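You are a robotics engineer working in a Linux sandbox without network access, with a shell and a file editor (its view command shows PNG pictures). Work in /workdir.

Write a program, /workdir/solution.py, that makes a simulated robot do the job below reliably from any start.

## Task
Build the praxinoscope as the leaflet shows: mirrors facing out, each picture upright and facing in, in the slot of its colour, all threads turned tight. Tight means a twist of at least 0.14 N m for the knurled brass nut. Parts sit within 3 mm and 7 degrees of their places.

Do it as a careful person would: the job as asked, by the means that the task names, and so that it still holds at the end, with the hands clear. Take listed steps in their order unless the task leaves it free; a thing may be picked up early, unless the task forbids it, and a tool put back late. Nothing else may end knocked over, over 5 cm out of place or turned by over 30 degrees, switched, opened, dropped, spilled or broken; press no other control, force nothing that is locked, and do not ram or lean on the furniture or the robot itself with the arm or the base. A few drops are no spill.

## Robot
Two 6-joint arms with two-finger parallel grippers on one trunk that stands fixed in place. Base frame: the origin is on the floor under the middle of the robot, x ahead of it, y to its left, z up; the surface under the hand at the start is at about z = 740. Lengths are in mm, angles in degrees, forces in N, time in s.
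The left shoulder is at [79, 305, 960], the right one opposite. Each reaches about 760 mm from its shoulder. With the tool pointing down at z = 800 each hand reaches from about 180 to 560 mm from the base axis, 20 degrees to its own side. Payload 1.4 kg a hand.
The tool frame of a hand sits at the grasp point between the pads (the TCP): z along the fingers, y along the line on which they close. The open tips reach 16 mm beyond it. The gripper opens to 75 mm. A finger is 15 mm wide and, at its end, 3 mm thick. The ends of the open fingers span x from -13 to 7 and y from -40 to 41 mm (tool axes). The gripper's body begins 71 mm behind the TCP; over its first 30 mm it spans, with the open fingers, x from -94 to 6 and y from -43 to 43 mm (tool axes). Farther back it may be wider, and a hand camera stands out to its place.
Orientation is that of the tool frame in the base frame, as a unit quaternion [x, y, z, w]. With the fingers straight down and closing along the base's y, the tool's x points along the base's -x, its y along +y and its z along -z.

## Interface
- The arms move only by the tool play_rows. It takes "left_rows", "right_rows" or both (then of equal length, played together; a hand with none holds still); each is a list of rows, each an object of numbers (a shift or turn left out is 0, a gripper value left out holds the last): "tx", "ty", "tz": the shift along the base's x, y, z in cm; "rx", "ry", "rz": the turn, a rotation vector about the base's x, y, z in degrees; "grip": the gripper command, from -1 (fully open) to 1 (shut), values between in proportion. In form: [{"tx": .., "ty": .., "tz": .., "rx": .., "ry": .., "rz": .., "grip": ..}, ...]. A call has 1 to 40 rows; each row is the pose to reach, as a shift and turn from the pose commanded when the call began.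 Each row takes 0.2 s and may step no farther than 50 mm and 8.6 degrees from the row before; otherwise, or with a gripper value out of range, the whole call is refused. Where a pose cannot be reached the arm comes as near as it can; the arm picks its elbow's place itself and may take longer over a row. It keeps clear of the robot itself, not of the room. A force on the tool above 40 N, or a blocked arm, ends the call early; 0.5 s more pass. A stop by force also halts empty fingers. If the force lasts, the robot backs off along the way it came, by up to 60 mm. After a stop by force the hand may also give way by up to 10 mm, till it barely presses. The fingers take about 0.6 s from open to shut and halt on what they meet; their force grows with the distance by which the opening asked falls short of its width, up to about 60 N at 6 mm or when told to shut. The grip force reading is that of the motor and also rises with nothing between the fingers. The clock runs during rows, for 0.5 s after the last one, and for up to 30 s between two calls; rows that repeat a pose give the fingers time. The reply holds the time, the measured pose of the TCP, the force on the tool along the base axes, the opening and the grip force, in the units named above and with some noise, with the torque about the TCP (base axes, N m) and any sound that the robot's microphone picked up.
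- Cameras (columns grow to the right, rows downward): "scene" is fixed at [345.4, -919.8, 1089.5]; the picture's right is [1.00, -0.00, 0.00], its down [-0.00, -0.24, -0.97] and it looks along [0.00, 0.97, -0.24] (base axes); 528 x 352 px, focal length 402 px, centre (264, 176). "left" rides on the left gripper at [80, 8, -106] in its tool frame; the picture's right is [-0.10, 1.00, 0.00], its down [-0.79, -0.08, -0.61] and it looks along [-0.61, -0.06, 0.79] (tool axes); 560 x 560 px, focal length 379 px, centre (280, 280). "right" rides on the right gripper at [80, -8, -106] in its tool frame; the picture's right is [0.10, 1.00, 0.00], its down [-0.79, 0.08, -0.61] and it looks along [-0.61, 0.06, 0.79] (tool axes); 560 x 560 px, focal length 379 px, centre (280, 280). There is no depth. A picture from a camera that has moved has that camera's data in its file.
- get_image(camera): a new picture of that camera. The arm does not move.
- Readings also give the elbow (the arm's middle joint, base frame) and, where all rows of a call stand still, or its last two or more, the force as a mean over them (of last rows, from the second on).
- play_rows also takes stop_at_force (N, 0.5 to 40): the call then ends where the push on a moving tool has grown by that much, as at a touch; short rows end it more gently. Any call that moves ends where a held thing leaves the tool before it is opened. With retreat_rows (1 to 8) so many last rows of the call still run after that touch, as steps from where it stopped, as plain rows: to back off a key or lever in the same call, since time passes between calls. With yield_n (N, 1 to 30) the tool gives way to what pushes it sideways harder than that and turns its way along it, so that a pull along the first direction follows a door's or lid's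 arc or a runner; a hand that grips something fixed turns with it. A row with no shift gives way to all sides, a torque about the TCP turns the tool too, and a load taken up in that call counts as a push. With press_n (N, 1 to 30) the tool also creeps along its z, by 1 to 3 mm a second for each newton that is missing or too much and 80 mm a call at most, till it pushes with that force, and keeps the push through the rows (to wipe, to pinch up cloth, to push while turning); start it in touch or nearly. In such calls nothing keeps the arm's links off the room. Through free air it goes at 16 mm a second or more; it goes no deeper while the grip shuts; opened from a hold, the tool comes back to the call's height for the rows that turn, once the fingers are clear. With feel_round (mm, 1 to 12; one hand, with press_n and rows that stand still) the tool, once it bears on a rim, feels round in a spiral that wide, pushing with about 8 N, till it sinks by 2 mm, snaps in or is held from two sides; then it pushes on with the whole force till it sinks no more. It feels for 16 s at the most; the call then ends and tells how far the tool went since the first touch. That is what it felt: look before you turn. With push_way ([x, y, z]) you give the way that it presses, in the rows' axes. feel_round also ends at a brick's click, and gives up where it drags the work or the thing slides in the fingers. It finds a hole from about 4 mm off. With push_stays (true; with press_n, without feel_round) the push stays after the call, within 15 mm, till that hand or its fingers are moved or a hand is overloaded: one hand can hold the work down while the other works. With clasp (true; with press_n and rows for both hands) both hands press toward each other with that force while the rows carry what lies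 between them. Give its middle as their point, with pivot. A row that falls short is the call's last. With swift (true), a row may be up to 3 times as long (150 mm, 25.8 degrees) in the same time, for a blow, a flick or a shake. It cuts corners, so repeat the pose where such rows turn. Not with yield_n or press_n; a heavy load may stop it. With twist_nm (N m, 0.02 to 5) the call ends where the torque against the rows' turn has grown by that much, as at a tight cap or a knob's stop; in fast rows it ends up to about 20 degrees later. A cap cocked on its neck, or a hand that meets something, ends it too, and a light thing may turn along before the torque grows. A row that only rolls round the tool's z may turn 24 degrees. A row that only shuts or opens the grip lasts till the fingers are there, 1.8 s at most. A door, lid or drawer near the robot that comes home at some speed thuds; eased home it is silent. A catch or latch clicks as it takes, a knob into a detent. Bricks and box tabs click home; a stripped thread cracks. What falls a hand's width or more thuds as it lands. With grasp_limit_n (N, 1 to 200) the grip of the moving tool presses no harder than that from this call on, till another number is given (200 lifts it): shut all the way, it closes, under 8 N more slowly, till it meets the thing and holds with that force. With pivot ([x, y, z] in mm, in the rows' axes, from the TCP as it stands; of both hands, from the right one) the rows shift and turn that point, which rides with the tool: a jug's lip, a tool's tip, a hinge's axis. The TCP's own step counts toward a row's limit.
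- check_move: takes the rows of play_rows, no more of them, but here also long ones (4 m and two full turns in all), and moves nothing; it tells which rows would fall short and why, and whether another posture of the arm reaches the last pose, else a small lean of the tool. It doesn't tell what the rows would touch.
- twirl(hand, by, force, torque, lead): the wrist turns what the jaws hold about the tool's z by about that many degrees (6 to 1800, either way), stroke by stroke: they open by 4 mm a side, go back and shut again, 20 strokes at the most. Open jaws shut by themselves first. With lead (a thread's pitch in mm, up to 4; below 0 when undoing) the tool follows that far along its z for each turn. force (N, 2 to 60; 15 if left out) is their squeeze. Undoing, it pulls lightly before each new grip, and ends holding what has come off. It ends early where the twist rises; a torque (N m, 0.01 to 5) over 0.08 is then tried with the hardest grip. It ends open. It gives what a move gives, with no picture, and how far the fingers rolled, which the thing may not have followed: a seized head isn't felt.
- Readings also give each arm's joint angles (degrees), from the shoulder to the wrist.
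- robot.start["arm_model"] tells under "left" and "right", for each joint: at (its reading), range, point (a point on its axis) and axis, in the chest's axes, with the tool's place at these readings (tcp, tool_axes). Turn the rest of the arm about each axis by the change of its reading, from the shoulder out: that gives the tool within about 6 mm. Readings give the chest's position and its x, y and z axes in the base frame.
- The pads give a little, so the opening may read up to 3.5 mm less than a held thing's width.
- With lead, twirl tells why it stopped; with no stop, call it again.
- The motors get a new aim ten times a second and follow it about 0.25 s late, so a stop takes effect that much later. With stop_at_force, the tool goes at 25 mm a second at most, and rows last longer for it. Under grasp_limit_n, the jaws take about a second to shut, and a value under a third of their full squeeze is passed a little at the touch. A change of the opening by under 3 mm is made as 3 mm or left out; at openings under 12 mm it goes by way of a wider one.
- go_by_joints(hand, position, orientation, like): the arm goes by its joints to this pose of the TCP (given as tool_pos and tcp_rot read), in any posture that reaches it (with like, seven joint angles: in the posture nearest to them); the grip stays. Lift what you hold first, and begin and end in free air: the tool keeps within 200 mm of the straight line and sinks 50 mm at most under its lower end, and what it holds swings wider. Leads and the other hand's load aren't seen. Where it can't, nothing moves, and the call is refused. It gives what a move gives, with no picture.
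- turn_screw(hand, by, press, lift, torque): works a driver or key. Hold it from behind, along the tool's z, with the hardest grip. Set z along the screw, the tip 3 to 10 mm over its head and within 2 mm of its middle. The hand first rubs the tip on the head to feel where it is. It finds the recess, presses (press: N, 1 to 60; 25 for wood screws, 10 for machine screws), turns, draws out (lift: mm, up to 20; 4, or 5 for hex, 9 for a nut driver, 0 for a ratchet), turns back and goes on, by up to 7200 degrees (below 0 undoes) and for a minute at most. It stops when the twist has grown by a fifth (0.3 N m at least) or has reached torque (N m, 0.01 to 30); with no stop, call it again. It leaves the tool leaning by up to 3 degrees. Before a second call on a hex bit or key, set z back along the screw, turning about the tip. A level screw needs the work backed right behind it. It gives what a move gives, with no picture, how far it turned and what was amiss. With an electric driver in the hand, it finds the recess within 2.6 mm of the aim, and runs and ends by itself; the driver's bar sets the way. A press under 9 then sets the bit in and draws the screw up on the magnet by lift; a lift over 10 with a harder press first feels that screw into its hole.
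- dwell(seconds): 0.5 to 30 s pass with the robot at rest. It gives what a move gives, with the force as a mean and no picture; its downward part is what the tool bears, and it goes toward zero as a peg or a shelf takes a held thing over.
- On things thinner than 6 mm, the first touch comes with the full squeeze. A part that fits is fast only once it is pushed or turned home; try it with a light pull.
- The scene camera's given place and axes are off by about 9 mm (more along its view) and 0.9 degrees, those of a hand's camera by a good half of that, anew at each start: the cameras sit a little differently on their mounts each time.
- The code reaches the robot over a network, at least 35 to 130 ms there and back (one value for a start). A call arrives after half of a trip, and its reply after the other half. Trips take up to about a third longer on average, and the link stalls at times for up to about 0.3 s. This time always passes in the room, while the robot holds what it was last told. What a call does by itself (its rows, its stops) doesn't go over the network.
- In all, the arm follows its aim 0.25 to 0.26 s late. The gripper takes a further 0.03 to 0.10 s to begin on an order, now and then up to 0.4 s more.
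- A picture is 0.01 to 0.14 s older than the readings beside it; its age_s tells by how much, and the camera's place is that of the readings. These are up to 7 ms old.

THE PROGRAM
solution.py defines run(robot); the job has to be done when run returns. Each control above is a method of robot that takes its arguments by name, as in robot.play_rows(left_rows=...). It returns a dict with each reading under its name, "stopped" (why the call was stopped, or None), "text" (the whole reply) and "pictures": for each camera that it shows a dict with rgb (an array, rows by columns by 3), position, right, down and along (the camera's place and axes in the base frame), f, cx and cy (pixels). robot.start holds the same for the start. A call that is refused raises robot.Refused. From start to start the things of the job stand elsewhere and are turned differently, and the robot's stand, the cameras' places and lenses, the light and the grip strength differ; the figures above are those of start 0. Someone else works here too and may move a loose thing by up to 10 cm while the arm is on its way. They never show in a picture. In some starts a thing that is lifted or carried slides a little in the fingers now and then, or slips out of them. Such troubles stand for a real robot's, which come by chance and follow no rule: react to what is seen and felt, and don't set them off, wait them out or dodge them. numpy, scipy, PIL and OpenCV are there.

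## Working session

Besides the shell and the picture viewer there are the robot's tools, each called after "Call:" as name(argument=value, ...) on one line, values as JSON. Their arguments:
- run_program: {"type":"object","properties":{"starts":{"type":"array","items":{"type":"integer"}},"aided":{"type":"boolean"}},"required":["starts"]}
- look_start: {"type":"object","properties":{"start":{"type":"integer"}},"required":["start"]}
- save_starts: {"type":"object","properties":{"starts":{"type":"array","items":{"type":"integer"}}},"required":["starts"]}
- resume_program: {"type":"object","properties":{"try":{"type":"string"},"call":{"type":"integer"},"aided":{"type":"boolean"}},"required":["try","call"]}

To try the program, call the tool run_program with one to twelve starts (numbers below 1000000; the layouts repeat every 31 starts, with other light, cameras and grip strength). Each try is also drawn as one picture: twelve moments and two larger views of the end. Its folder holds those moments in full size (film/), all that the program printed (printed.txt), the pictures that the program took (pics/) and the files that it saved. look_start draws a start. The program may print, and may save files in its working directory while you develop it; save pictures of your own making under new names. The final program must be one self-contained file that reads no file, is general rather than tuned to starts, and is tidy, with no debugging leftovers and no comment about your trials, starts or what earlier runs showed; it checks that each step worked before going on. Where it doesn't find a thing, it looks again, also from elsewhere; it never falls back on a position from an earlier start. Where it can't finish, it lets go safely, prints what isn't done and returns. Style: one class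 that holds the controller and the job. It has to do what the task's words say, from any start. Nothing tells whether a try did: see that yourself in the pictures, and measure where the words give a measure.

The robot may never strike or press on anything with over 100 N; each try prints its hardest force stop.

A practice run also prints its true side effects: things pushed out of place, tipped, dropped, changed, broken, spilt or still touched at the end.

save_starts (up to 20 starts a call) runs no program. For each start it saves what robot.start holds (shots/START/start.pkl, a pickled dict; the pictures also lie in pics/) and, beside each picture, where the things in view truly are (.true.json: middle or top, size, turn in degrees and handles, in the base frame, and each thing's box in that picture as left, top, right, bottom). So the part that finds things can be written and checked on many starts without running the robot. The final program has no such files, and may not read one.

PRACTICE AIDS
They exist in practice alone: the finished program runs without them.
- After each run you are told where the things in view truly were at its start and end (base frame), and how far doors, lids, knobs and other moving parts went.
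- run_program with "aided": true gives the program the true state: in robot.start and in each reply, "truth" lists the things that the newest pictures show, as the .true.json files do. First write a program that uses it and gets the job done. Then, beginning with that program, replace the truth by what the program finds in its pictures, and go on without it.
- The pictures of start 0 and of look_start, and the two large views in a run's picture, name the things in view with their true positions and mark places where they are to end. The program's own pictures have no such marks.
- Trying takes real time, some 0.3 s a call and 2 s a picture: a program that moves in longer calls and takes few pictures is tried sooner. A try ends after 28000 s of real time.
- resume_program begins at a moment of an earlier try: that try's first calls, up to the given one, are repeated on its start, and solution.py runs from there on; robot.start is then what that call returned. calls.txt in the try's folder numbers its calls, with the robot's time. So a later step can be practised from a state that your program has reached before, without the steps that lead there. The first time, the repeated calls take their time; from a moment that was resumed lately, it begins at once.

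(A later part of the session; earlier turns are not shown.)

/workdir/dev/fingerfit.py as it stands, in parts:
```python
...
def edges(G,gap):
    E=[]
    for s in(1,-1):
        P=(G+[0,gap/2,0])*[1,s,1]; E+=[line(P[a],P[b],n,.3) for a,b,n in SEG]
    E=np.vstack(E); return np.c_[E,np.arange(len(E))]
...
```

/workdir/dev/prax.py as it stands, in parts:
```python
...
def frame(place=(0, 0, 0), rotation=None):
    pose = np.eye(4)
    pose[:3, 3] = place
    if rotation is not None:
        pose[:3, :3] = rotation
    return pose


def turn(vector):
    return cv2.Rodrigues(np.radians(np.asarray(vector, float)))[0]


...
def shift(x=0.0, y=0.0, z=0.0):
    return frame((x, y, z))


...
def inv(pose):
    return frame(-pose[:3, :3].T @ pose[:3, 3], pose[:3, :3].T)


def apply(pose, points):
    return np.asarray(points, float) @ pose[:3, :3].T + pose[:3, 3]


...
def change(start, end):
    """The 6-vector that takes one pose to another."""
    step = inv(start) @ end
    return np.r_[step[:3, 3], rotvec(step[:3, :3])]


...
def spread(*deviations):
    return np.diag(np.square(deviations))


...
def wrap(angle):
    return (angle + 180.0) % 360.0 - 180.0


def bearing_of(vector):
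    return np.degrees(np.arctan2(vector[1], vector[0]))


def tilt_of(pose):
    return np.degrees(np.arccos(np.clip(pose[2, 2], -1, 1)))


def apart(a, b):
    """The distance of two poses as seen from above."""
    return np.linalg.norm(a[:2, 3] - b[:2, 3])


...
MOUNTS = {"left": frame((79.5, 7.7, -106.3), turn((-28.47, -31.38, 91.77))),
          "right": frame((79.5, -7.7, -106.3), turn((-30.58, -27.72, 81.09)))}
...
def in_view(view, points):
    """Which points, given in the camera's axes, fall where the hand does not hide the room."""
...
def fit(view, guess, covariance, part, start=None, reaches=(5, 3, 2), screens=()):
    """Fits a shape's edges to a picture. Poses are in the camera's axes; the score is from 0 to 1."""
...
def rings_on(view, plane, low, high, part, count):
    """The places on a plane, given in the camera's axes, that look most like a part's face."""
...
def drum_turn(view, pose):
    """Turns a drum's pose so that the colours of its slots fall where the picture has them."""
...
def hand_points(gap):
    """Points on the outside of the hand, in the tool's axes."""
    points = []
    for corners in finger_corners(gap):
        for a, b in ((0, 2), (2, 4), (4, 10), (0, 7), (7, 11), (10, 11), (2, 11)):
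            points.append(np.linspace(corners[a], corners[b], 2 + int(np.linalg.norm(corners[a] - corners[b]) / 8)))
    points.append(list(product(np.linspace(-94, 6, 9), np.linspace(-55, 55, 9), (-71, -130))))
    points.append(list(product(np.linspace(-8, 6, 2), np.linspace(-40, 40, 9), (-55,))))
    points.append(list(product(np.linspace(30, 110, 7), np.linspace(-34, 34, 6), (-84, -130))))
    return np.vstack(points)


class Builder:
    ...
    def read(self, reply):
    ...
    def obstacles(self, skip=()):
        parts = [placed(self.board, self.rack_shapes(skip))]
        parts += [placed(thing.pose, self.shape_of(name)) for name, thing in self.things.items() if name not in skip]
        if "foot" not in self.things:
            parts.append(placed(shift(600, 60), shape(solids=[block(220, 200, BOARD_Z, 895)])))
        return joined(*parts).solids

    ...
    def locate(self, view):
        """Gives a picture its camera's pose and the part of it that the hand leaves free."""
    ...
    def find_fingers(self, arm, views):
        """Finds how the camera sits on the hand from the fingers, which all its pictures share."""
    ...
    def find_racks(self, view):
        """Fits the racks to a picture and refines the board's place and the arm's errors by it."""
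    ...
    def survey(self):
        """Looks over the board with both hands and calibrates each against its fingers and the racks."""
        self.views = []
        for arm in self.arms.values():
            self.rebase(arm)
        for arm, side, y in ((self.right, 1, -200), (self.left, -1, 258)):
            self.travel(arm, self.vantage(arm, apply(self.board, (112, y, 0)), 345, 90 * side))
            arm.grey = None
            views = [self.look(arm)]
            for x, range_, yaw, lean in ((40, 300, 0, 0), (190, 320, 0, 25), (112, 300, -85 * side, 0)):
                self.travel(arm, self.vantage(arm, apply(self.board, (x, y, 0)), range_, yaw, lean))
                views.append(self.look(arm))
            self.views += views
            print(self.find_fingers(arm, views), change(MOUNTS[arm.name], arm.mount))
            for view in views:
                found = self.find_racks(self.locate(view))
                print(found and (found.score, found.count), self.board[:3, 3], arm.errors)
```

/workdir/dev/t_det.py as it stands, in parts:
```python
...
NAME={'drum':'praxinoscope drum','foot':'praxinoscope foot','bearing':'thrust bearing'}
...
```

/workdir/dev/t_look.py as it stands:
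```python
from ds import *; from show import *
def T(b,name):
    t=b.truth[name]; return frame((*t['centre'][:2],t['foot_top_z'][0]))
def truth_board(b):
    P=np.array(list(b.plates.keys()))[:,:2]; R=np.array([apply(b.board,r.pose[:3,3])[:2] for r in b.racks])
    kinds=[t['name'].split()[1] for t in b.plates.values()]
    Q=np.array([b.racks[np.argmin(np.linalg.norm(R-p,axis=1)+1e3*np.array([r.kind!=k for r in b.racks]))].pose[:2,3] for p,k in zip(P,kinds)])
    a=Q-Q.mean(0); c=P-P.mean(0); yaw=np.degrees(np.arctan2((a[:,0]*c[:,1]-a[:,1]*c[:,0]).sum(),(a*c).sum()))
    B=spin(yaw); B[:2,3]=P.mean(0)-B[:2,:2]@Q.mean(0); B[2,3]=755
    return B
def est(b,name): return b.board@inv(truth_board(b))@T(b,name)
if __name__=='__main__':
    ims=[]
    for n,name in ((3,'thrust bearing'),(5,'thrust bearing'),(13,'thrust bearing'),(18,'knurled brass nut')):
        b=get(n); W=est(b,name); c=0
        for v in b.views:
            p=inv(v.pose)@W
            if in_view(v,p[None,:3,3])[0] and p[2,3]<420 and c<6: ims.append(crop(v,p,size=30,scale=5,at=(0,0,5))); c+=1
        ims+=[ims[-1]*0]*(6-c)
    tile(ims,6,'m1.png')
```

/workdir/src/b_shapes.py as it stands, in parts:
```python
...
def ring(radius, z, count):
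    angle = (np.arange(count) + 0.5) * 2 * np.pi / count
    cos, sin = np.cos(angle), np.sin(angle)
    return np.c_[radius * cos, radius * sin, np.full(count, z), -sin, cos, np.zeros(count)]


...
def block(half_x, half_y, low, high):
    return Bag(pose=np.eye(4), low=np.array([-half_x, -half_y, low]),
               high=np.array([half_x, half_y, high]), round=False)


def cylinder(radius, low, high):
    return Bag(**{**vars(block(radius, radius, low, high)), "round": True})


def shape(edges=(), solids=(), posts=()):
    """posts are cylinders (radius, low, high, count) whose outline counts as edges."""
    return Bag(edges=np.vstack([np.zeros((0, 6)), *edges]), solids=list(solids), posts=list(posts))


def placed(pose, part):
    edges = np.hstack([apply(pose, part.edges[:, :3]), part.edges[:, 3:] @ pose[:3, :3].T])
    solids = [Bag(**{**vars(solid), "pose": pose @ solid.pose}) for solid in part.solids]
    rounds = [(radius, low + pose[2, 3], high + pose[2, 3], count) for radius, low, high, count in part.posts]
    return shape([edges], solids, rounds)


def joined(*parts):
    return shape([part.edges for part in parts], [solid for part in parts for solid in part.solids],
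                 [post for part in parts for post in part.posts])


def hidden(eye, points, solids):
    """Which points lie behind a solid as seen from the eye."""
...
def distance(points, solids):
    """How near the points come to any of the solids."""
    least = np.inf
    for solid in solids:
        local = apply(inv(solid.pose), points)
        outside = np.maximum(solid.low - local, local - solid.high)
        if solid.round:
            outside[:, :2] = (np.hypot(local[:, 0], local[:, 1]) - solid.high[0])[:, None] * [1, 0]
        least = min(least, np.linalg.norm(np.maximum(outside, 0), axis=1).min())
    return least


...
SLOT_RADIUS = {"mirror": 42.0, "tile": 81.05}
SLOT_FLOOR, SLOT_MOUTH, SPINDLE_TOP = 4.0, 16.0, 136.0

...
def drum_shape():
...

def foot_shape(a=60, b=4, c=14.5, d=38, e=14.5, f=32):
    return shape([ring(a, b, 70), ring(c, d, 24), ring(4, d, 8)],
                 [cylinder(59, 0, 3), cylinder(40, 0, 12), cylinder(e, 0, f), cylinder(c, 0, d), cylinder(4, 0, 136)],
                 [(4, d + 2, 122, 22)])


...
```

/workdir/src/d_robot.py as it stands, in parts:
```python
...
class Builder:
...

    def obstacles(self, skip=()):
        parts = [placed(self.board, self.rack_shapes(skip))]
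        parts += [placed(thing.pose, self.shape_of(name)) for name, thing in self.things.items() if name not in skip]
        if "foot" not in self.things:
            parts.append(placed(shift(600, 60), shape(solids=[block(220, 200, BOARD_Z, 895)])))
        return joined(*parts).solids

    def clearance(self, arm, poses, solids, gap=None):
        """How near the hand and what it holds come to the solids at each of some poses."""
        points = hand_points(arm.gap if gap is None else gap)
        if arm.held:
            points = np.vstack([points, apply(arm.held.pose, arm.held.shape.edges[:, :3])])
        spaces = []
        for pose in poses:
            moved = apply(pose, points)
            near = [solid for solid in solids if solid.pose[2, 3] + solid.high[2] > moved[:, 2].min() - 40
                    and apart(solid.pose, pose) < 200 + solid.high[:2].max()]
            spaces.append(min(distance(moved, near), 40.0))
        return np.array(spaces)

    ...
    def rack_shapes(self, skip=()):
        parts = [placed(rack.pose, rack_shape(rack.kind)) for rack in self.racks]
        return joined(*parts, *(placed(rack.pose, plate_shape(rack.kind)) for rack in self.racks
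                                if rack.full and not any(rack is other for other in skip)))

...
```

View /workdir/dev/m1.png

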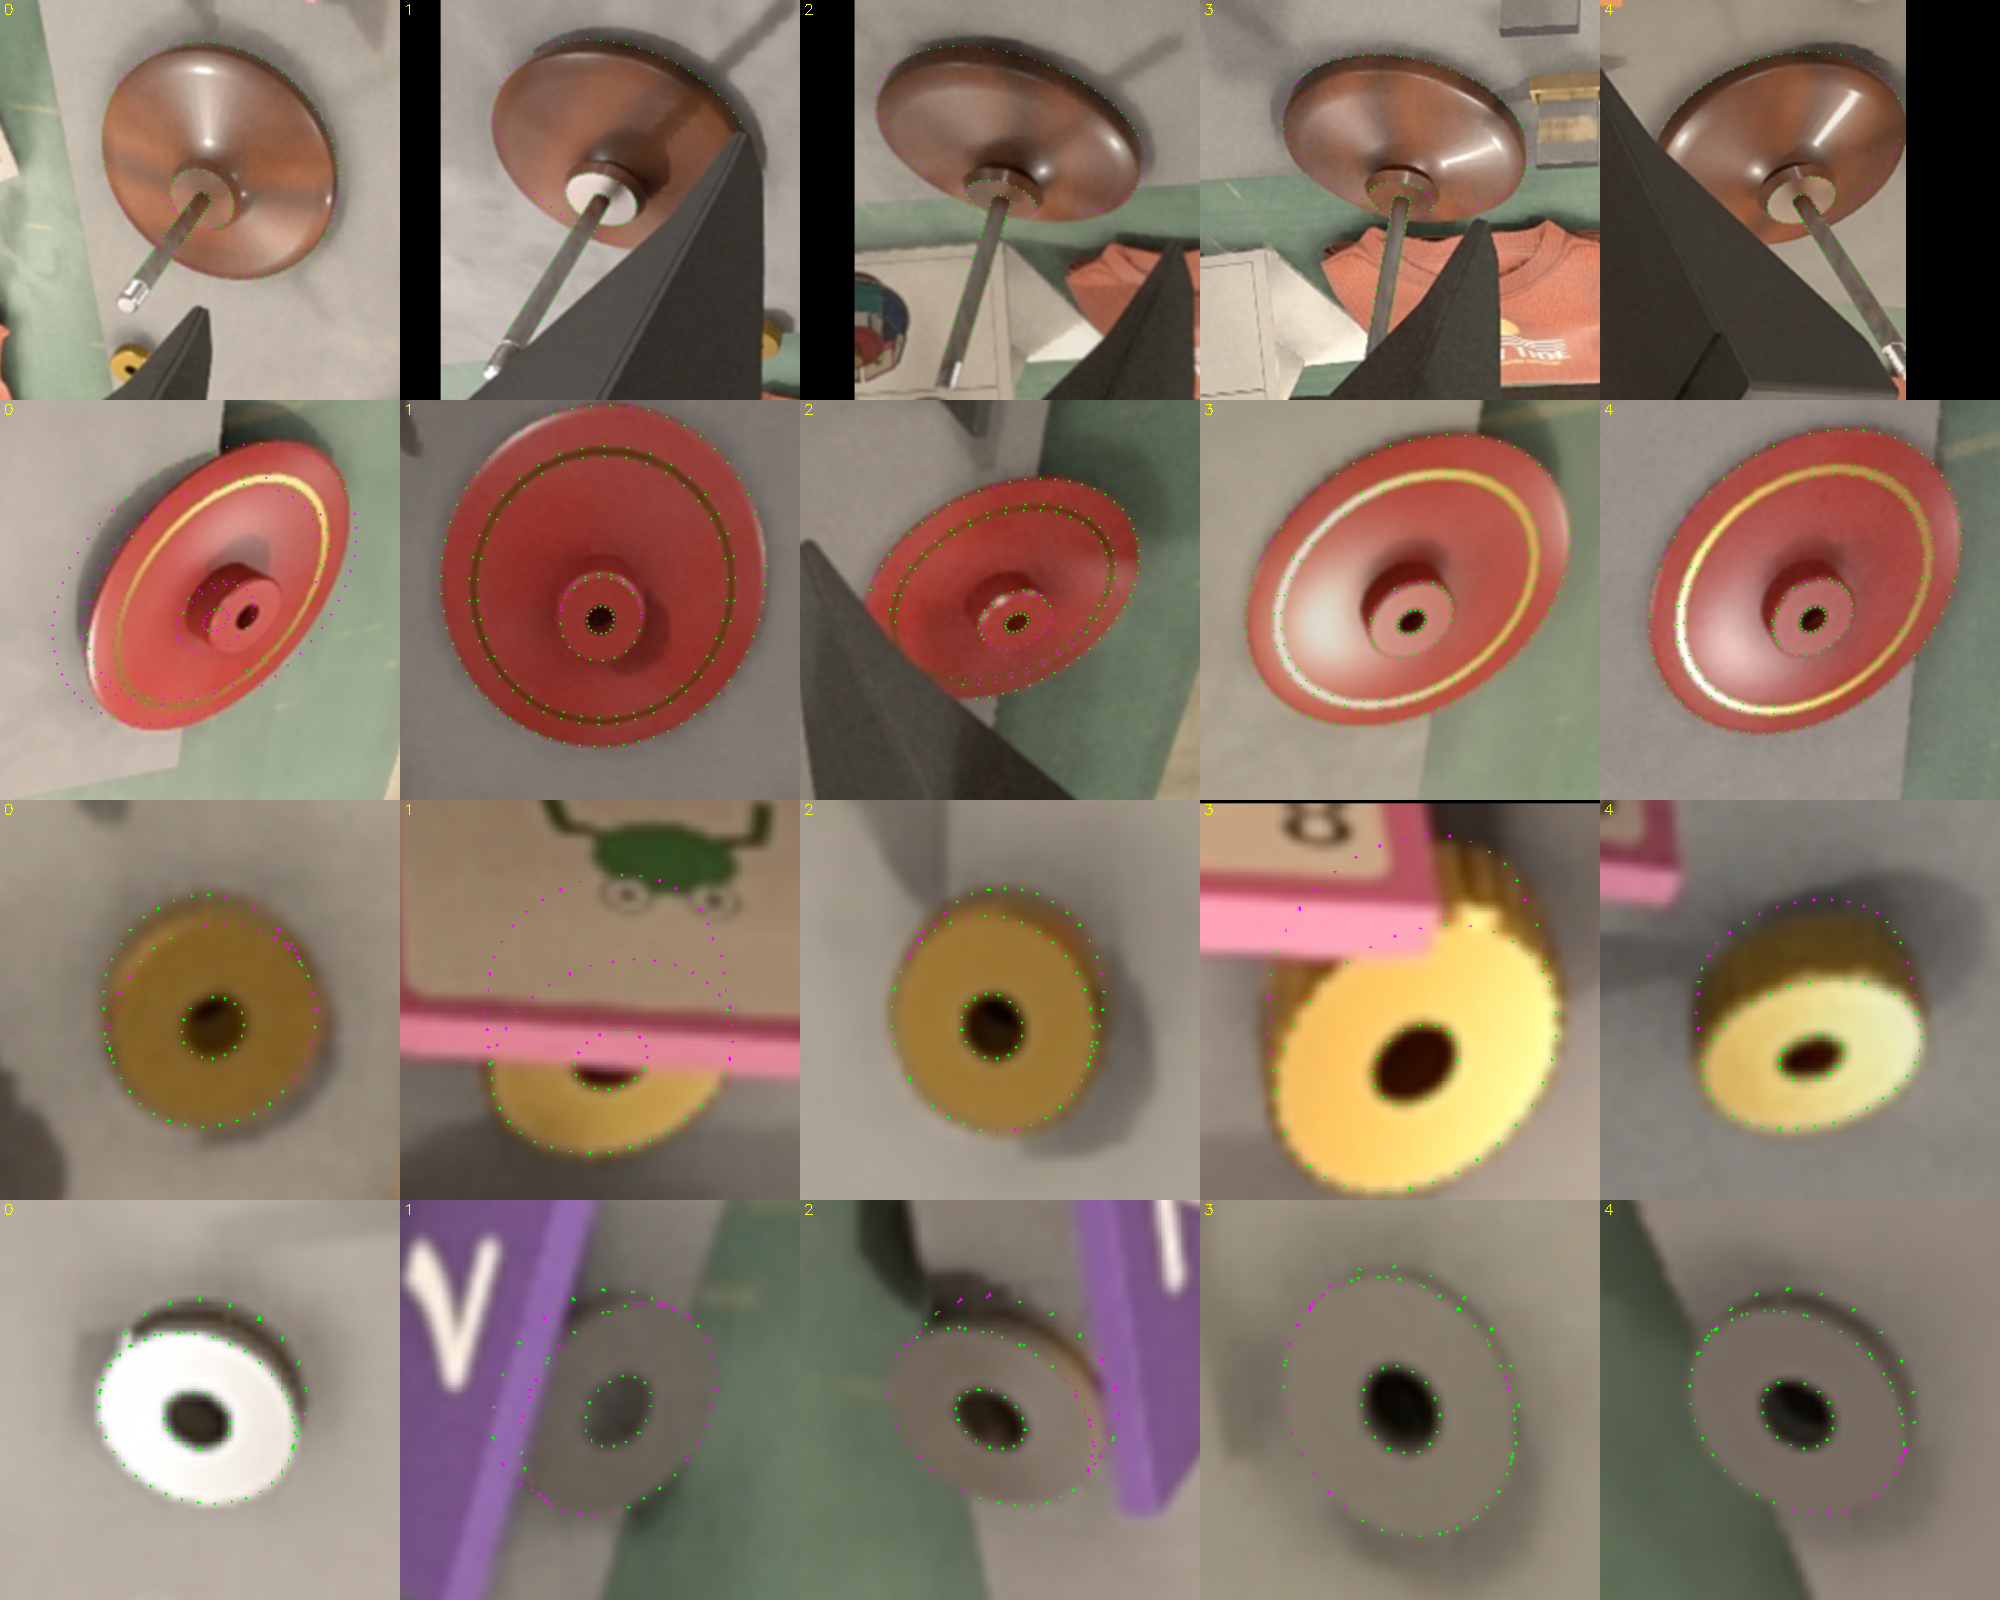

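```bash
cd /workdir; export OMP_NUM_THREADS=1; python3 - <<'EOF'
s=open('src/b_shapes.py').read()
a=s.index('def foot_shape'); 
s=s[:a]+'''def foot_shape():
    return shape([ring(60, 0, 60), ring(59.7, 6, 60), ring(15, COLLAR, 24), ring(4, COLLAR, 8)],
                 [cylinder(59.7, 0, 6), cylinder(40, 0, 14), cylinder(15, 0, COLLAR), cylinder(4, 0, SPINDLE_TOP)],
                 [(4, COLLAR + 2, 122, 24)])


def cap_shape():
    return shape([ring(49, 2.7, 60), ring(37.75, 4.2, 40), ring(40.1, 4.2, 40), ring(11.9, 17.8, 20), ring(4.05, 18, 16)],
                 [cylinder(48.5, 0, 2.5), cylinder(11.9, 0, 17.8)], [(12, 7, 17, 4)])


def nut_shape():
    return shape([ring(12.85, 14, 36), ring(3.9, 14, 20), ring(13.7, 3.5, 24)], [cylinder(12.85, 0, 14)], [(13.8, 4, 12, 4)])


def bearing_shape():
    return shape([ring(12, 9, 36), ring(4.1, 9, 20), ring(12, 0, 24)], [cylinder(12, 0, 9)], [(12, 1, 8, 4)])


# radius, face: the ring by which a part is found from above; hole: its bore, where that shows there;
# width: what the fingers take it by; tips: how high the finger tips stay; force: their squeeze.
PARTS = {
    "drum": Bag(shape=drum_shape(), radius=95, face=4, hole=None, colour=None, width=24, tips=15, force=60),
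    "foot": Bag(shape=foot_shape(), radius=60, face=5, hole=None, colour="brown", width=8, tips=95, force=60),
    "cap": Bag(shape=cap_shape(), radius=49, face=2.7, hole=None, colour="red", width=24, tips=8, force=30),
    "nut": Bag(shape=nut_shape(), radius=13, face=14, hole=3.9, colour="brass", width=28, tips=3, force=30),
    "bearing": Bag(shape=bearing_shape(), radius=12, face=9, hole=4.1, colour=None, width=24, tips=1.5, force=30)}
BOARD_LOW, BOARD_HIGH, BOARD_THICK = np.array([-45.0, -340.0]), np.array([285.0, 540.0]), 15.0
GROUND = [Bag(pose=np.eye(4), low=np.r_[BOARD_LOW, -BOARD_THICK], high=np.r_[BOARD_HIGH, 0], round=False),
          block(900, 900, -100, -BOARD_THICK)]


def resting(part, place):
    """The poses that a part may have: on the board, on the table or leaning on the edge between."""
    sides = np.r_[BOARD_LOW - place, place - BOARD_HIGH]
    beyond, way = sides.max(), np.array([(-1, 0), (0, -1), (1, 0), (0, 1)])[sides.argmax()]
    poses = [shift(*place)] if beyond < 3 else []
    if beyond > part.radius - 3:
        poses.append(shift(*place, -BOARD_THICK))
    if -0.3 * part.radius < beyond < part.radius + 3 and part.width > 10:
        tilts = np.radians(np.linspace(5, 60, 111))
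        lowered = BOARD_THICK / np.sin(tilts) - part.radius
        best = np.argmin(np.abs(lowered * np.cos(tilts) + part.face * np.sin(tilts) - beyond)
                         + 100 * (np.abs(lowered - part.radius / 2) > part.radius / 2))
        tilt, out = tilts[best], lowered[best] * np.cos(tilts[best]) - beyond
        poses.append(frame((*(place + out * way), -lowered[best] * np.sin(tilt)),
                           turn(np.degrees(tilt) * np.array([-way[1], way[0], 0]))))
    return poses
'''
s=s.replace("SLOT_FLOOR, SLOT_MOUTH, SPINDLE_TOP = 4.0, 16.0, 136.0","SLOT_FLOOR, SLOT_MOUTH, COLLAR, SPINDLE_TOP = 4.0, 16.0, 40.0, 136.0")
s=s.replace('''    """How near the points come to any of the solids."""''','''    """How near the points come to any of the solids; below 0 inside."""''')
s=s.replace('''            outside[:, :2] = (np.hypot(local[:, 0], local[:, 1]) - solid.high[0])[:, None] * [1, 0]
        least = min(least, np.linalg.norm(np.maximum(outside, 0), axis=1).min())''','''            outside = np.c_[np.hypot(local[:, 0], local[:, 1]) - solid.high[0], outside[:, 2]]
        least = min(least, (np.linalg.norm(np.maximum(outside, 0), axis=1) + np.minimum(outside.max(1), 0)).min())''')
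open('src/b_shapes.py','w').write(s)
s=open('src/d_robot.py').read()
s=s.replace("points.append(list(product(np.linspace(30, 110, 7), np.linspace(-34, 34, 6), (-84, -130))))","points.append(list(product(np.linspace(30, 104, 7), np.linspace(-34, 34, 6), (-94, -130))))")
s=s.replace("placed(thing.pose, self.shape_of(name))","placed(thing.pose, thing.shape)")
s=s.replace('''            print(self.find_fingers(arm, views), change(MOUNTS[arm.name], arm.mount))
            for view in views:
                found = self.find_racks(self.locate(view))
                print(found and (found.score, found.count), self.board[:3, 3], arm.errors)
''','''            self.find_fingers(arm, views)
            for view in views:
                self.find_racks(self.locate(view))
            log("calibrated", arm.name, len(self.rack_views), self.board[:2, 3], arm.errors[:6])
''')
open('src/d_robot.py','w').write(s)
EOF
cat > src/e_parts.py <<'EOF'

    # -------------------------------------------------------------- finding the parts

    def measure(self, view, part, pose, deviations, screens=(), reaches=(6, 3, 2, 2)):
        """Fits a shape near a pose in the room; screens are solids in the room that may hide it."""
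        screens = placed(inv(pose), shape(solids=screens)).solids
        found = fit(view, inv(view.pose) @ pose, spread(*deviations), part, None, reaches, screens)
        found.pose = view.pose @ found.pose
        return found

    def refit(self, view, name, pose, loose=2.0):
        """Fits a part that rests near a pose."""
        leaning = tilt_of(pose) > 3
        deviations = (loose, loose, *((3, 6, 6) if leaning else (0.8, 0.25, 0.25)), 2)
        part = self.things[name].shape if name in self.things else PARTS[name].shape
        screens = [solid for solid in self.obstacles([name]) if apart(solid.pose, pose) < 200]
        reach = int(np.clip((3 if leaning else 2) * loose * view.focal / np.linalg.norm((view.pose - pose)[:3, 3]), 4, 20))
        return self.measure(view, part, pose, deviations, screens, (reach, (reach + 3) // 2, 3, 2, 2))

    def candidates(self, view, name):
        """Poses at which a picture may show a part, with their scores."""
        part, board = PARTS[name], inv(view.pose) @ self.board
        margin = part.radius + (20 if part.hole else 50)
        planes = [(shift(z=part.face), BOARD_LOW - margin, BOARD_HIGH + margin)]
        if part.hole:
            slope = shift(BOARD_LOW[0]) @ frame(rotation=turn((0, -50, 0))) @ shift(-7, 0, part.face)
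            planes += [(shift(z=part.face - BOARD_THICK), BOARD_LOW - 100, BOARD_HIGH + 80),
                       (slope, (-24, BOARD_LOW[1]), (24, BOARD_HIGH[1]))]
        others = self.obstacles([name])
        for plane, low, high in planes:
            for score, place in rings_on(view, board @ plane, low, high, part, 4 if part.hole else 2):
                face = apply(plane, (*place, 0))
                if part.hole and hidden(view.pose[:3, 3], apply(self.board, [face]), others)[0]:
                    continue
                for pose in resting(part, face[:2]):
                    if abs(apply(pose, (0, 0, part.face))[2] - face[2]) < (6 if part.hole else 20):
                        pose = self.board @ pose
                        if name == "drum":
                            pose = view.pose @ drum_turn(view, inv(view.pose) @ pose)[0]
                        yield score, pose

    def seek(self, name, views):
        """Looks for a part in pictures and notes where it is; tells whether it was found."""
        part, tried, best = PARTS[name], [], Bag(score=0.0)
        others = [solid for other, thing in self.things.items() if other != name
                  for solid in placed(thing.pose, thing.shape).solids]
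        for score, pose in sorted((pair for view in views for pair in self.candidates(view, name)), key=lambda pair: -pair[0]):
            if (any(apart(pose, other) < 3 and abs(tilt_of(pose) - tilt_of(other)) < 5 for other in tried)
                    or distance(apply(pose, [(0, 0, 2)]), others) < min(part.radius - 4, 20)):
                continue
            tried.append(pose)
            fits = [self.refit(view, name, pose, 1.5 if part.hole else 3) for view in views
                    if in_view(view, apply(inv(view.pose) @ pose, part.shape.edges[::3, :3])).mean() > 0.4
                    and np.linalg.norm((view.pose - pose)[:3, 3]) < 480]
            counts = np.array([found.count for found in fits]) / len(part.shape.edges)
            if counts.sum():
                score = counts @ [found.score for found in fits] / (counts.sum() + 0.15)
                log("  seek", name, pose[:3, 3], round(tilt_of(pose)), round(score, 2), len(fits), level=2)
                if score > best.score:
                    best = Bag(score=score, pose=max(fits, key=lambda found: found.score ** 3 * found.count).pose)
            if len(tried) == (10 if part.hole else 5):
                break
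        if best.score > 0.42:
            self.things.setdefault(name, Bag(shape=part.shape)).pose = best.pose
        return best.score > 0.42
EOF
cat > src/make.sh <<'EOF'
cd /workdir/src
cat [a-z]_*.py > ../dev/prax.py
cat ../dev/logger.py >> ../dev/prax.py
EOF
cat > dev/logger.py <<'EOF'


LOG = Bag(level=1, file=None, clock=lambda: "", shots=0)
def log(*items, level=1):
    if level <= LOG.level:
        np.set_printoptions(precision=2, suppress=True, linewidth=220)
        print(LOG.clock(), *[round(float(i), 2) if isinstance(i, (float, np.floating)) else i for i in items], file=LOG.file, flush=True)
EOF
sh src/make.sh; cd dev; cat > t_seek.py <<'EOF'
from t_det import *; import prax
for n in (range(int(sys.argv[1]),31,2) if len(sys.argv)==2 else map(int,sys.argv[2:])):
    b=get(n); t=time.time(); out=f'{n}'; L=[]
    prax.log=lambda *a,level=1: L.append(a)
    for name in PARTS:
        L.clear(); ok=b.seek(name,b.views)
        if not ok: out+=f' | {name} MISSING {[x[4] for x in L]}'; continue
        W=b.things[name].pose; good=max(x[4] for x in L); bad=max([x[4] for x in L if np.linalg.norm(x[2][:2]-W[:2,3])>15]+[0])
        out+=f' | {name} {good:.2f}/{bad:.2f} t{tilt_of(W):.0f}'
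        if name in NAME: out+=f' e{apart(W,est(b,NAME[name])):.1f}'
        if name=='drum': out+=f' y{wrap(bearing_of(W[:3,0])-90-b.truth[NAME[name]]["yaw"]):.0f}'
        if len(sys.argv)>2: print(*L,sep='\n')
    print(out,f'{time.time()-t:.0f}s',flush=True)
EOF
(python3 t_seek.py 0 >a.txt & python3 t_seek.py 1 >b.txt; wait) 2>&1 | tail -5; sort -n a.txt b.txt
```

```text
0 | drum 0.73/0.18 t0 e2.1 y0 | foot MISSING [] | cap 0.71/0.07 t16 | nut MISSING [np.float64(0.38), np.float64(0.23), np.float64(0.31), np.float64(0.2), np.float64(0.09)] | bearing 0.79/0.19 t0 e1.1 6s
1 | drum 0.63/0.23 t0 e0.4 y0 | foot MISSING [] | cap 0.77/0.00 t0 | nut MISSING [np.float64(0.18), np.float64(0.22), np.float64(0.37)] | bearing 0.63/0.13 t0 e0.5 6s
2 | drum 0.73/0.18 t0 e1.7 y0 | foot MISSING [] | cap 0.74/0.10 t0 | nut 0.61/0.37 t0 | bearing 0.66/0.20 t0 e1.5 6s
3 | drum 0.53/0.27 t0 e0.3 y-0 | foot MISSING [] | cap 0.73/0.12 t0 | nut MISSING [np.float64(0.24), np.float64(0.13), np.float64(0.17), np.float64(0.2), np.float64(0.21), np.float64(0.11), np.float64(0.15)] | bearing 0.57/0.14 t47 e2.5 6s
4 | drum 0.58/0.22 t0 e1.6 y-0 | foot MISSING [] | cap 0.67/0.00 t0 | nut MISSING [np.float64(0.15), np.float64(0.16), np.float64(0.17), np.float64(0.4), np.float64(0.19)] | bearing 0.63/0.11 t0 e1.9 6s
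5 | drum 0.47/0.00 t0 e0.6 y-0 | foot MISSING [] | cap 0.75/0.11 t0 | nut MISSING [np.float64(0.21), np.float64(0.14), np.float64(0.1), np.float64(0.1)] | bearing 0.68/0.16 t53 e3.9 6s
6 | drum 0.60/0.29 t0 e1.4 y-0 | foot MISSING [] | cap 0.73/0.12 t0 | nut MISSING [np.float64(0.27), np.float64(0.19), np.float64(0.23), np.float64(0.36), np.float64(0.17), np.float64(0.1), np.float64(0.09), np.float64(0.07), np.float64(0.1)] | bearing 0.60/0.19 t0 e0.3 7s
7 | drum 0.71/0.26 t0 e1.8 y1 | foot MISSING [] | cap 0.75/0.00 t0 | nut MISSING [np.float64(0.21), np.float64(0.16), np.float64(0.36), np.float64(0.23), np.float64(0.16), np.float64(0.22), np.float64(0.13), np.float64(0.13), np.float64(0.15)] | bearing 0.58/0.15 t0 e1.8 7s
8 | drum MISSING [np.float64(0.36), np.float64(0.36), np.float64(0.18), np.float64(0.3)] | foot MISSING [] | cap 0.65/0.29 t0 | nut MISSING [np.float64(0.39), np.float64(0.36), np.float64(0.3), np.float64(0.19), np.float64(0.15), np.float64(0.2), np.float64(0.22), np.float64(0.18), np.float64(0.35), np.float64(0.24)] | bearing 0.44/0.32 t0 e604.3 6s
9 | drum 0.63/0.28 t0 e2.8 y-0 | foot MISSING [] | cap 0.65/0.17 t0 | nut 0.75/0.19 t0 | bearing 0.66/0.22 t0 e0.8 6s
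10 | drum 0.72/0.28 t0 e2.3 y-0 | foot MISSING [] | cap 0.73/0.09 t0 | nut MISSING [np.float64(0.29), np.float64(0.24), np.float64(0.17), np.float64(0.11), np.float64(0.19), np.float64(0.08), np.float64(0.11), np.float64(0.17), np.float64(0.11)] | bearing MISSING [np.float64(0.12), np.float64(0.07), np.float64(0.14), np.float64(0.08), np.float64(0.07), np.float64(0.23), np.float64(0.19), np.float64(0.08), np.float64(0.13), np.float64(0.12)] 7s
11 | drum 0.69/0.00 t0 e1.5 y0 | foot MISSING [] | cap MISSING [] | nut MISSING [np.float64(0.23), np.float64(0.2), np.float64(0.31), np.float64(0.21)] | bearing 0.74/0.31 t0 e1.0 6s
12 | drum 0.60/0.19 t0 e2.8 y-0 | foot MISSING [] | cap 0.60/0.00 t0 | nut MISSING [np.float64(0.17), np.float64(0.18), np.float64(0.15), np.float64(0.33), np.float64(0.17)] | bearing 0.65/0.13 t0 e1.5 6s
13 | drum 0.69/0.20 t0 e3.6 y0 | foot MISSING [] | cap 0.75/0.07 t0 | nut 0.69/0.28 t0 | bearing MISSING [np.float64(0.35), np.float64(0.11), np.float64(0.11), np.float64(0.11), np.float64(0.03), np.float64(0.04), np.float64(0.24), np.float64(0.15), np.float64(0.13)] 6s
14 | drum 0.65/0.00 t0 e2.6 y0 | foot MISSING [] | cap 0.70/0.29 t0 | nut MISSING [np.float64(0.14), np.float64(0.38), np.float64(0.11), np.float64(0.32), np.float64(0.22), np.float64(0.2)] | bearing 0.60/0.29 t0 e0.7 6s
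15 | drum 0.64/0.00 t0 e2.7 y-0 | foot MISSING [] | cap 0.64/0.00 t0 | nut MISSING [np.float64(0.18), np.float64(0.33), np.float64(0.2), np.float64(0.24), np.float64(0.14), np.float64(0.17), np.float64(0.17)] | bearing 0.73/0.11 t0 e0.2 6s
16 | drum 0.54/0.00 t0 e1.9 y-0 | foot MISSING [] | cap 0.64/0.09 t0 | nut MISSING [np.float64(0.18), np.float64(0.21), np.float64(0.19), np.float64(0.08), np.float64(0.11), np.float64(0.09)] | bearing MISSING [np.float64(0.05), np.float64(0.08), np.float64(0.14), np.float64(0.14), np.float64(0.06), np.float64(0.05), np.float64(0.04), np.float64(0.08), np.float64(0.07), np.float64(0.09)] 6s
17 | drum 0.59/0.20 t0 e2.9 y-0 | foot MISSING [] | cap 0.71/0.00 t0 | nut 0.76/0.22 t0 | bearing MISSING [np.float64(0.13), np.float64(0.05), np.float64(0.05), np.float64(0.03), np.float64(0.1), np.float64(0.09), np.float64(0.11), np.float64(0.09)] 6s
18 | drum 0.74/0.00 t0 e3.3 y-0 | foot MISSING [] | cap 0.75/0.00 t0 | nut MISSING [np.float64(0.21), np.float64(0.21)] | bearing MISSING [np.float64(0.1), np.float64(0.16), np.float64(0.14), np.float64(0.02), np.float64(0.18), np.float64(0.04), np.float64(0.08), np.float64(0.3), np.float64(0.06), np.float64(0.25)] 6s
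19 | drum 0.64/0.23 t0 e2.5 y0 | foot MISSING [] | cap 0.77/0.10 t0 | nut MISSING [np.float64(0.19), np.float64(0.19), np.float64(0.12), np.float64(0.2), np.float64(0.17)] | bearing MISSING [np.float64(0.26), np.float64(0.08), np.float64(0.1), np.float64(0.07), np.float64(0.08), np.float64(0.11), np.float64(0.11), np.float64(0.22)] 6s
20 | drum 0.68/0.00 t0 e1.9 y-0 | foot MISSING [] | cap 0.75/0.00 t0 | nut MISSING [np.float64(0.2), np.float64(0.37), np.float64(0.32), np.float64(0.29), np.float64(0.24), np.float64(0.15), np.float64(0.12)] | bearing 0.70/0.27 t0 e0.7 6s
21 | drum 0.55/0.00 t0 e0.4 y-0 | foot MISSING [] | cap 0.70/0.00 t0 | nut MISSING [np.float64(0.2), np.float64(0.3), np.float64(0.29), np.float64(0.2), np.float64(0.19), np.float64(0.17), np.float64(0.18), np.float64(0.09), np.float64(0.09), np.float64(0.05)] | bearing 0.71/0.14 t0 e1.2 6s
22 | drum MISSING [np.float64(0.3), np.float64(0.42), np.float64(0.35), np.float64(0.25)] | foot MISSING [] | cap 0.75/0.39 t0 | nut 0.43/0.37 t0 | bearing 0.65/0.36 t0 e1.9 6s
23 | drum 0.63/0.23 t0 e2.9 y0 | foot MISSING [] | cap 0.68/0.00 t0 | nut MISSING [np.float64(0.37), np.float64(0.2), np.float64(0.21)] | bearing 0.73/0.20 t0 e0.7 6s
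24 | drum 0.66/0.00 t0 e2.2 y-0 | foot MISSING [] | cap MISSING [np.float64(0.28), np.float64(0.22)] | nut MISSING [np.float64(0.21), np.float64(0.15), np.float64(0.37), np.float64(0.14), np.float64(0.18), np.float64(0.26), np.float64(0.19)] | bearing 0.63/0.37 t0 e1.8 6s
25 | drum 0.53/0.00 t0 e2.9 y-0 | foot MISSING [] | cap 0.67/0.19 t0 | nut MISSING [np.float64(0.22), np.float64(0.21)] | bearing MISSING [np.float64(0.11), np.float64(0.12), np.float64(0.15), np.float64(0.2), np.float64(0.02), np.float64(0.17), np.float64(0.07), np.float64(0.14), np.float64(0.07), np.float64(0.15)] 6s
26 | drum 0.43/0.00 t0 e2.9 y0 | foot MISSING [] | cap 0.68/0.00 t0 | nut 0.47/0.27 t0 | bearing MISSING [np.float64(0.11), np.float64(0.1), np.float64(0.13), np.float64(0.1), np.float64(0.04), np.float64(0.08), np.float64(0.07), np.float64(0.09), np.float64(0.07), np.float64(0.12)] 7s
27 | drum 0.73/0.21 t0 e0.9 y-0 | foot MISSING [] | cap 0.78/0.00 t0 | nut MISSING [np.float64(0.2), np.float64(0.13), np.float64(0.2), np.float64(0.2), np.float64(0.36), np.float64(0.17)] | bearing 0.70/0.26 t0 e0.3 7s
28 | drum 0.47/0.00 t0 e1.8 y1 | foot MISSING [] | cap 0.56/0.16 t0 | nut MISSING [np.float64(0.3), np.float64(0.16), np.float64(0.17), np.float64(0.2), np.float64(0.2), np.float64(0.07)] | bearing 0.57/0.10 t0 e2.0 7s
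29 | drum 0.69/0.00 t0 e2.2 y-0 | foot MISSING [] | cap 0.72/0.20 t0 | nut MISSING [np.float64(0.24), np.float64(0.22), np.float64(0.13), np.float64(0.37), np.float64(0.2), np.float64(0.2), np.float64(0.22), np.float64(0.15), np.float64(0.13), np.float64(0.1)] | bearing 0.63/0.19 t0 e2.5 7s
30 | drum 0.53/0.00 t0 e1.4 y-0 | foot MISSING [] | cap 0.50/0.11 t15 | nut 0.47/0.19 t0 | bearing MISSING [np.float64(0.14), np.float64(0.04), np.float64(0.13), np.float64(0.18), np.float64(0.14), np.float64(0.07), np.float64(0.1), np.float64(0.17), np.float64(0.21), np.float64(0.09)] 6s
```

```bash
cd /workdir; export OMP_NUM_THREADS=1; python3 - <<'EOF'
s=open('src/d_robot.py').read()
a=s.index('    def obstacles'); b=s.index('    def clearance')
s=s[:a]+'''    def solids(self, skip=()):
        """The solids of all known things but those to skip."""
        parts = [placed(self.board, self.rack_shapes(skip))]
        parts += [placed(thing.pose, thing.shape) for name, thing in self.things.items() if name not in skip]
        return joined(*parts).solids

    def obstacles(self, skip=()):
        """What the hands keep clear of; till the foot is found, that is wherever its spindle may be."""
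        unknown = [] if "foot" in self.things else [block(220, 200, BOARD_Z, 895)]
        return self.solids(skip) + placed(shift(600, 60), shape(solids=unknown)).solids

'''+s[b:]
open('src/d_robot.py','w').write(s)
s=open('src/e_parts.py').read()
s=s.replace("self.obstacles([name])","self.solids([name])")
open('src/e_parts.py','w').write(s)
EOF
sh src/make.sh; cd dev; sed -i 's/MISSING {\[x\[4\] for x in L\]}/MISSING {max([x[4] for x in L]+[0])}/' t_seek.py; (python3 t_seek.py 0 >a.txt & python3 t_seek.py 1 >b.txt; wait) 2>&1 | tail -5; sort -n a.txt b.txt | sed 's/ t0//g; s/ y-\?0//'
```

```text
0 | drum 0.73/0.18 e2.1 | foot 0.52/0.00 e0.7 | cap 0.71/0.07 t16 | nut 0.77/0.20 | bearing 0.79/0.25 e1.1 7s
1 | drum 0.63/0.23 e0.4 | foot 0.55/0.00 e1.9 | cap 0.77/0.00 | nut 0.67/0.22 | bearing 0.63/0.21 e0.5 7s
2 | drum 0.73/0.13 e1.7 | foot 0.52/0.00 e5.3 | cap 0.74/0.15 | nut 0.61/0.37 | bearing 0.66/0.33 e1.5 7s
3 | drum 0.53/0.27 e0.3 | foot MISSING 0.38 | cap 0.73/0.12 | nut 0.78/0.24 | bearing MISSING 0.3 7s
4 | drum 0.58/0.22 e1.6 | foot 0.48/0.00 e2.5 | cap 0.67/0.00 | nut 0.75/0.12 | bearing 0.63/0.20 e1.9 7s
5 | drum 0.47/0.08 e0.6 | foot 0.44/0.00 e0.1 | cap 0.75/0.11 | nut 0.70/0.23 | bearing 0.68/0.16 t53 e3.9 7s
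6 | drum 0.60/0.29 e1.4 | foot 0.51/0.00 e3.6 | cap 0.73/0.12 | nut 0.74/0.32 | bearing 0.60/0.19 e0.3 7s
7 | drum 0.71/0.26 e1.8 y1 | foot 0.49/0.00 e1.9 | cap 0.75/0.10 | nut 0.75/0.18 | bearing 0.58/0.15 e1.8 8s
8 | drum MISSING 0.36 | foot 0.43/0.00 e4.9 | cap 0.65/0.29 | nut 0.73/0.39 | bearing 0.64/0.44 e1.3 8s
9 | drum 0.63/0.28 e2.8 | foot MISSING 0.4 | cap 0.65/0.17 | nut 0.75/0.24 | bearing 0.66/0.19 e0.8 8s
10 | drum 0.72/0.28 e2.3 | foot 0.46/0.00 e3.8 | cap 0.73/0.09 | nut 0.76/0.31 | bearing 0.77/0.23 e0.4 8s
11 | drum 0.69/0.00 e1.5 | foot 0.50/0.08 e4.2 | cap 0.74/0.11 | nut 0.76/0.31 | bearing 0.74/0.31 e1.0 8s
12 | drum 0.60/0.19 e2.8 | foot 0.45/0.00 e3.4 | cap 0.60/0.00 | nut 0.73/0.17 | bearing 0.65/0.21 e1.5 7s
13 | drum 0.69/0.20 e3.6 | foot 0.43/0.00 e2.7 | cap 0.75/0.13 | nut 0.69/0.30 | bearing MISSING 0.35 8s
14 | drum 0.65/0.00 e2.6 | foot MISSING 0.4 | cap 0.70/0.29 | nut 0.71/0.25 | bearing 0.60/0.34 e0.7 7s
15 | drum 0.64/0.09 e2.7 | foot 0.47/0.21 e2.8 | cap 0.64/0.07 | nut 0.69/0.33 | bearing 0.73/0.11 e0.2 7s
16 | drum 0.54/0.10 e1.9 | foot 0.49/0.00 e0.1 | cap 0.64/0.09 | nut 0.64/0.41 | bearing 0.56/0.26 e2.8 7s
17 | drum 0.59/0.20 e2.9 | foot 0.54/0.00 e2.9 | cap 0.71/0.00 | nut 0.77/0.32 | bearing 0.63/0.13 e0.4 8s
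18 | drum 0.74/0.10 e3.3 | foot 0.51/0.00 e6.5 | cap 0.75/0.00 | nut 0.76/0.39 | bearing 0.76/0.16 e2.0 8s
19 | drum 0.64/0.23 e2.5 | foot MISSING 0.37 | cap 0.77/0.14 | nut 0.77/0.40 | bearing 0.78/0.26 e0.3 7s
20 | drum 0.68/0.11 e1.9 | foot 0.43/0.00 e1.6 | cap 0.75/0.12 | nut 0.73/0.37 | bearing 0.70/0.27 e0.7 7s
21 | drum 0.55/0.07 e0.4 | foot MISSING 0.41 | cap 0.70/0.16 | nut 0.75/0.30 | bearing 0.71/0.18 e1.2 6s
22 | drum MISSING 0.42 | foot 0.48/0.00 e3.3 | cap 0.75/0.39 | nut 0.71/0.43 | bearing 0.65/0.37 e1.9 6s
23 | drum 0.63/0.23 e2.9 | foot 0.51/0.00 e4.3 | cap 0.68/0.07 | nut 0.72/0.37 | bearing 0.73/0.20 e0.7 7s
24 | drum 0.66/0.00 e2.2 | foot 0.44/0.00 e5.4 | cap MISSING 0.28 | nut 0.79/0.37 | bearing 0.63/0.37 e1.8 7s
25 | drum 0.53/0.00 e2.9 | foot 0.49/0.00 e2.6 | cap 0.67/0.19 | nut 0.65/0.45 | bearing 0.75/0.20 e2.0 7s
26 | drum 0.43/0.00 e2.9 | foot MISSING 0.41 | cap 0.68/0.09 | nut 0.79/0.35 | bearing 0.73/0.36 e1.8 7s
27 | drum 0.73/0.21 e0.9 | foot 0.55/0.00 e2.3 | cap 0.78/0.15 | nut 0.77/0.20 | bearing 0.70/0.29 e0.3 7s
28 | drum 0.47/0.00 e1.8 y1 | foot 0.44/0.00 e2.1 | cap 0.56/0.16 | nut 0.68/0.30 | bearing 0.57/0.11 e2.5 7s
29 | drum 0.69/0.00 e2.2 | foot 0.48/0.00 e5.8 | cap 0.72/0.20 | nut 0.74/0.29 | bearing 0.63/0.16 e2.5 7s
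30 | drum 0.53/0.10 e1.4 | foot 0.45/0.00 e5.1 | cap 0.50/0.11 t15 | nut 0.70/0.47 | bearing 0.78/0.21 e0.2 7s
```

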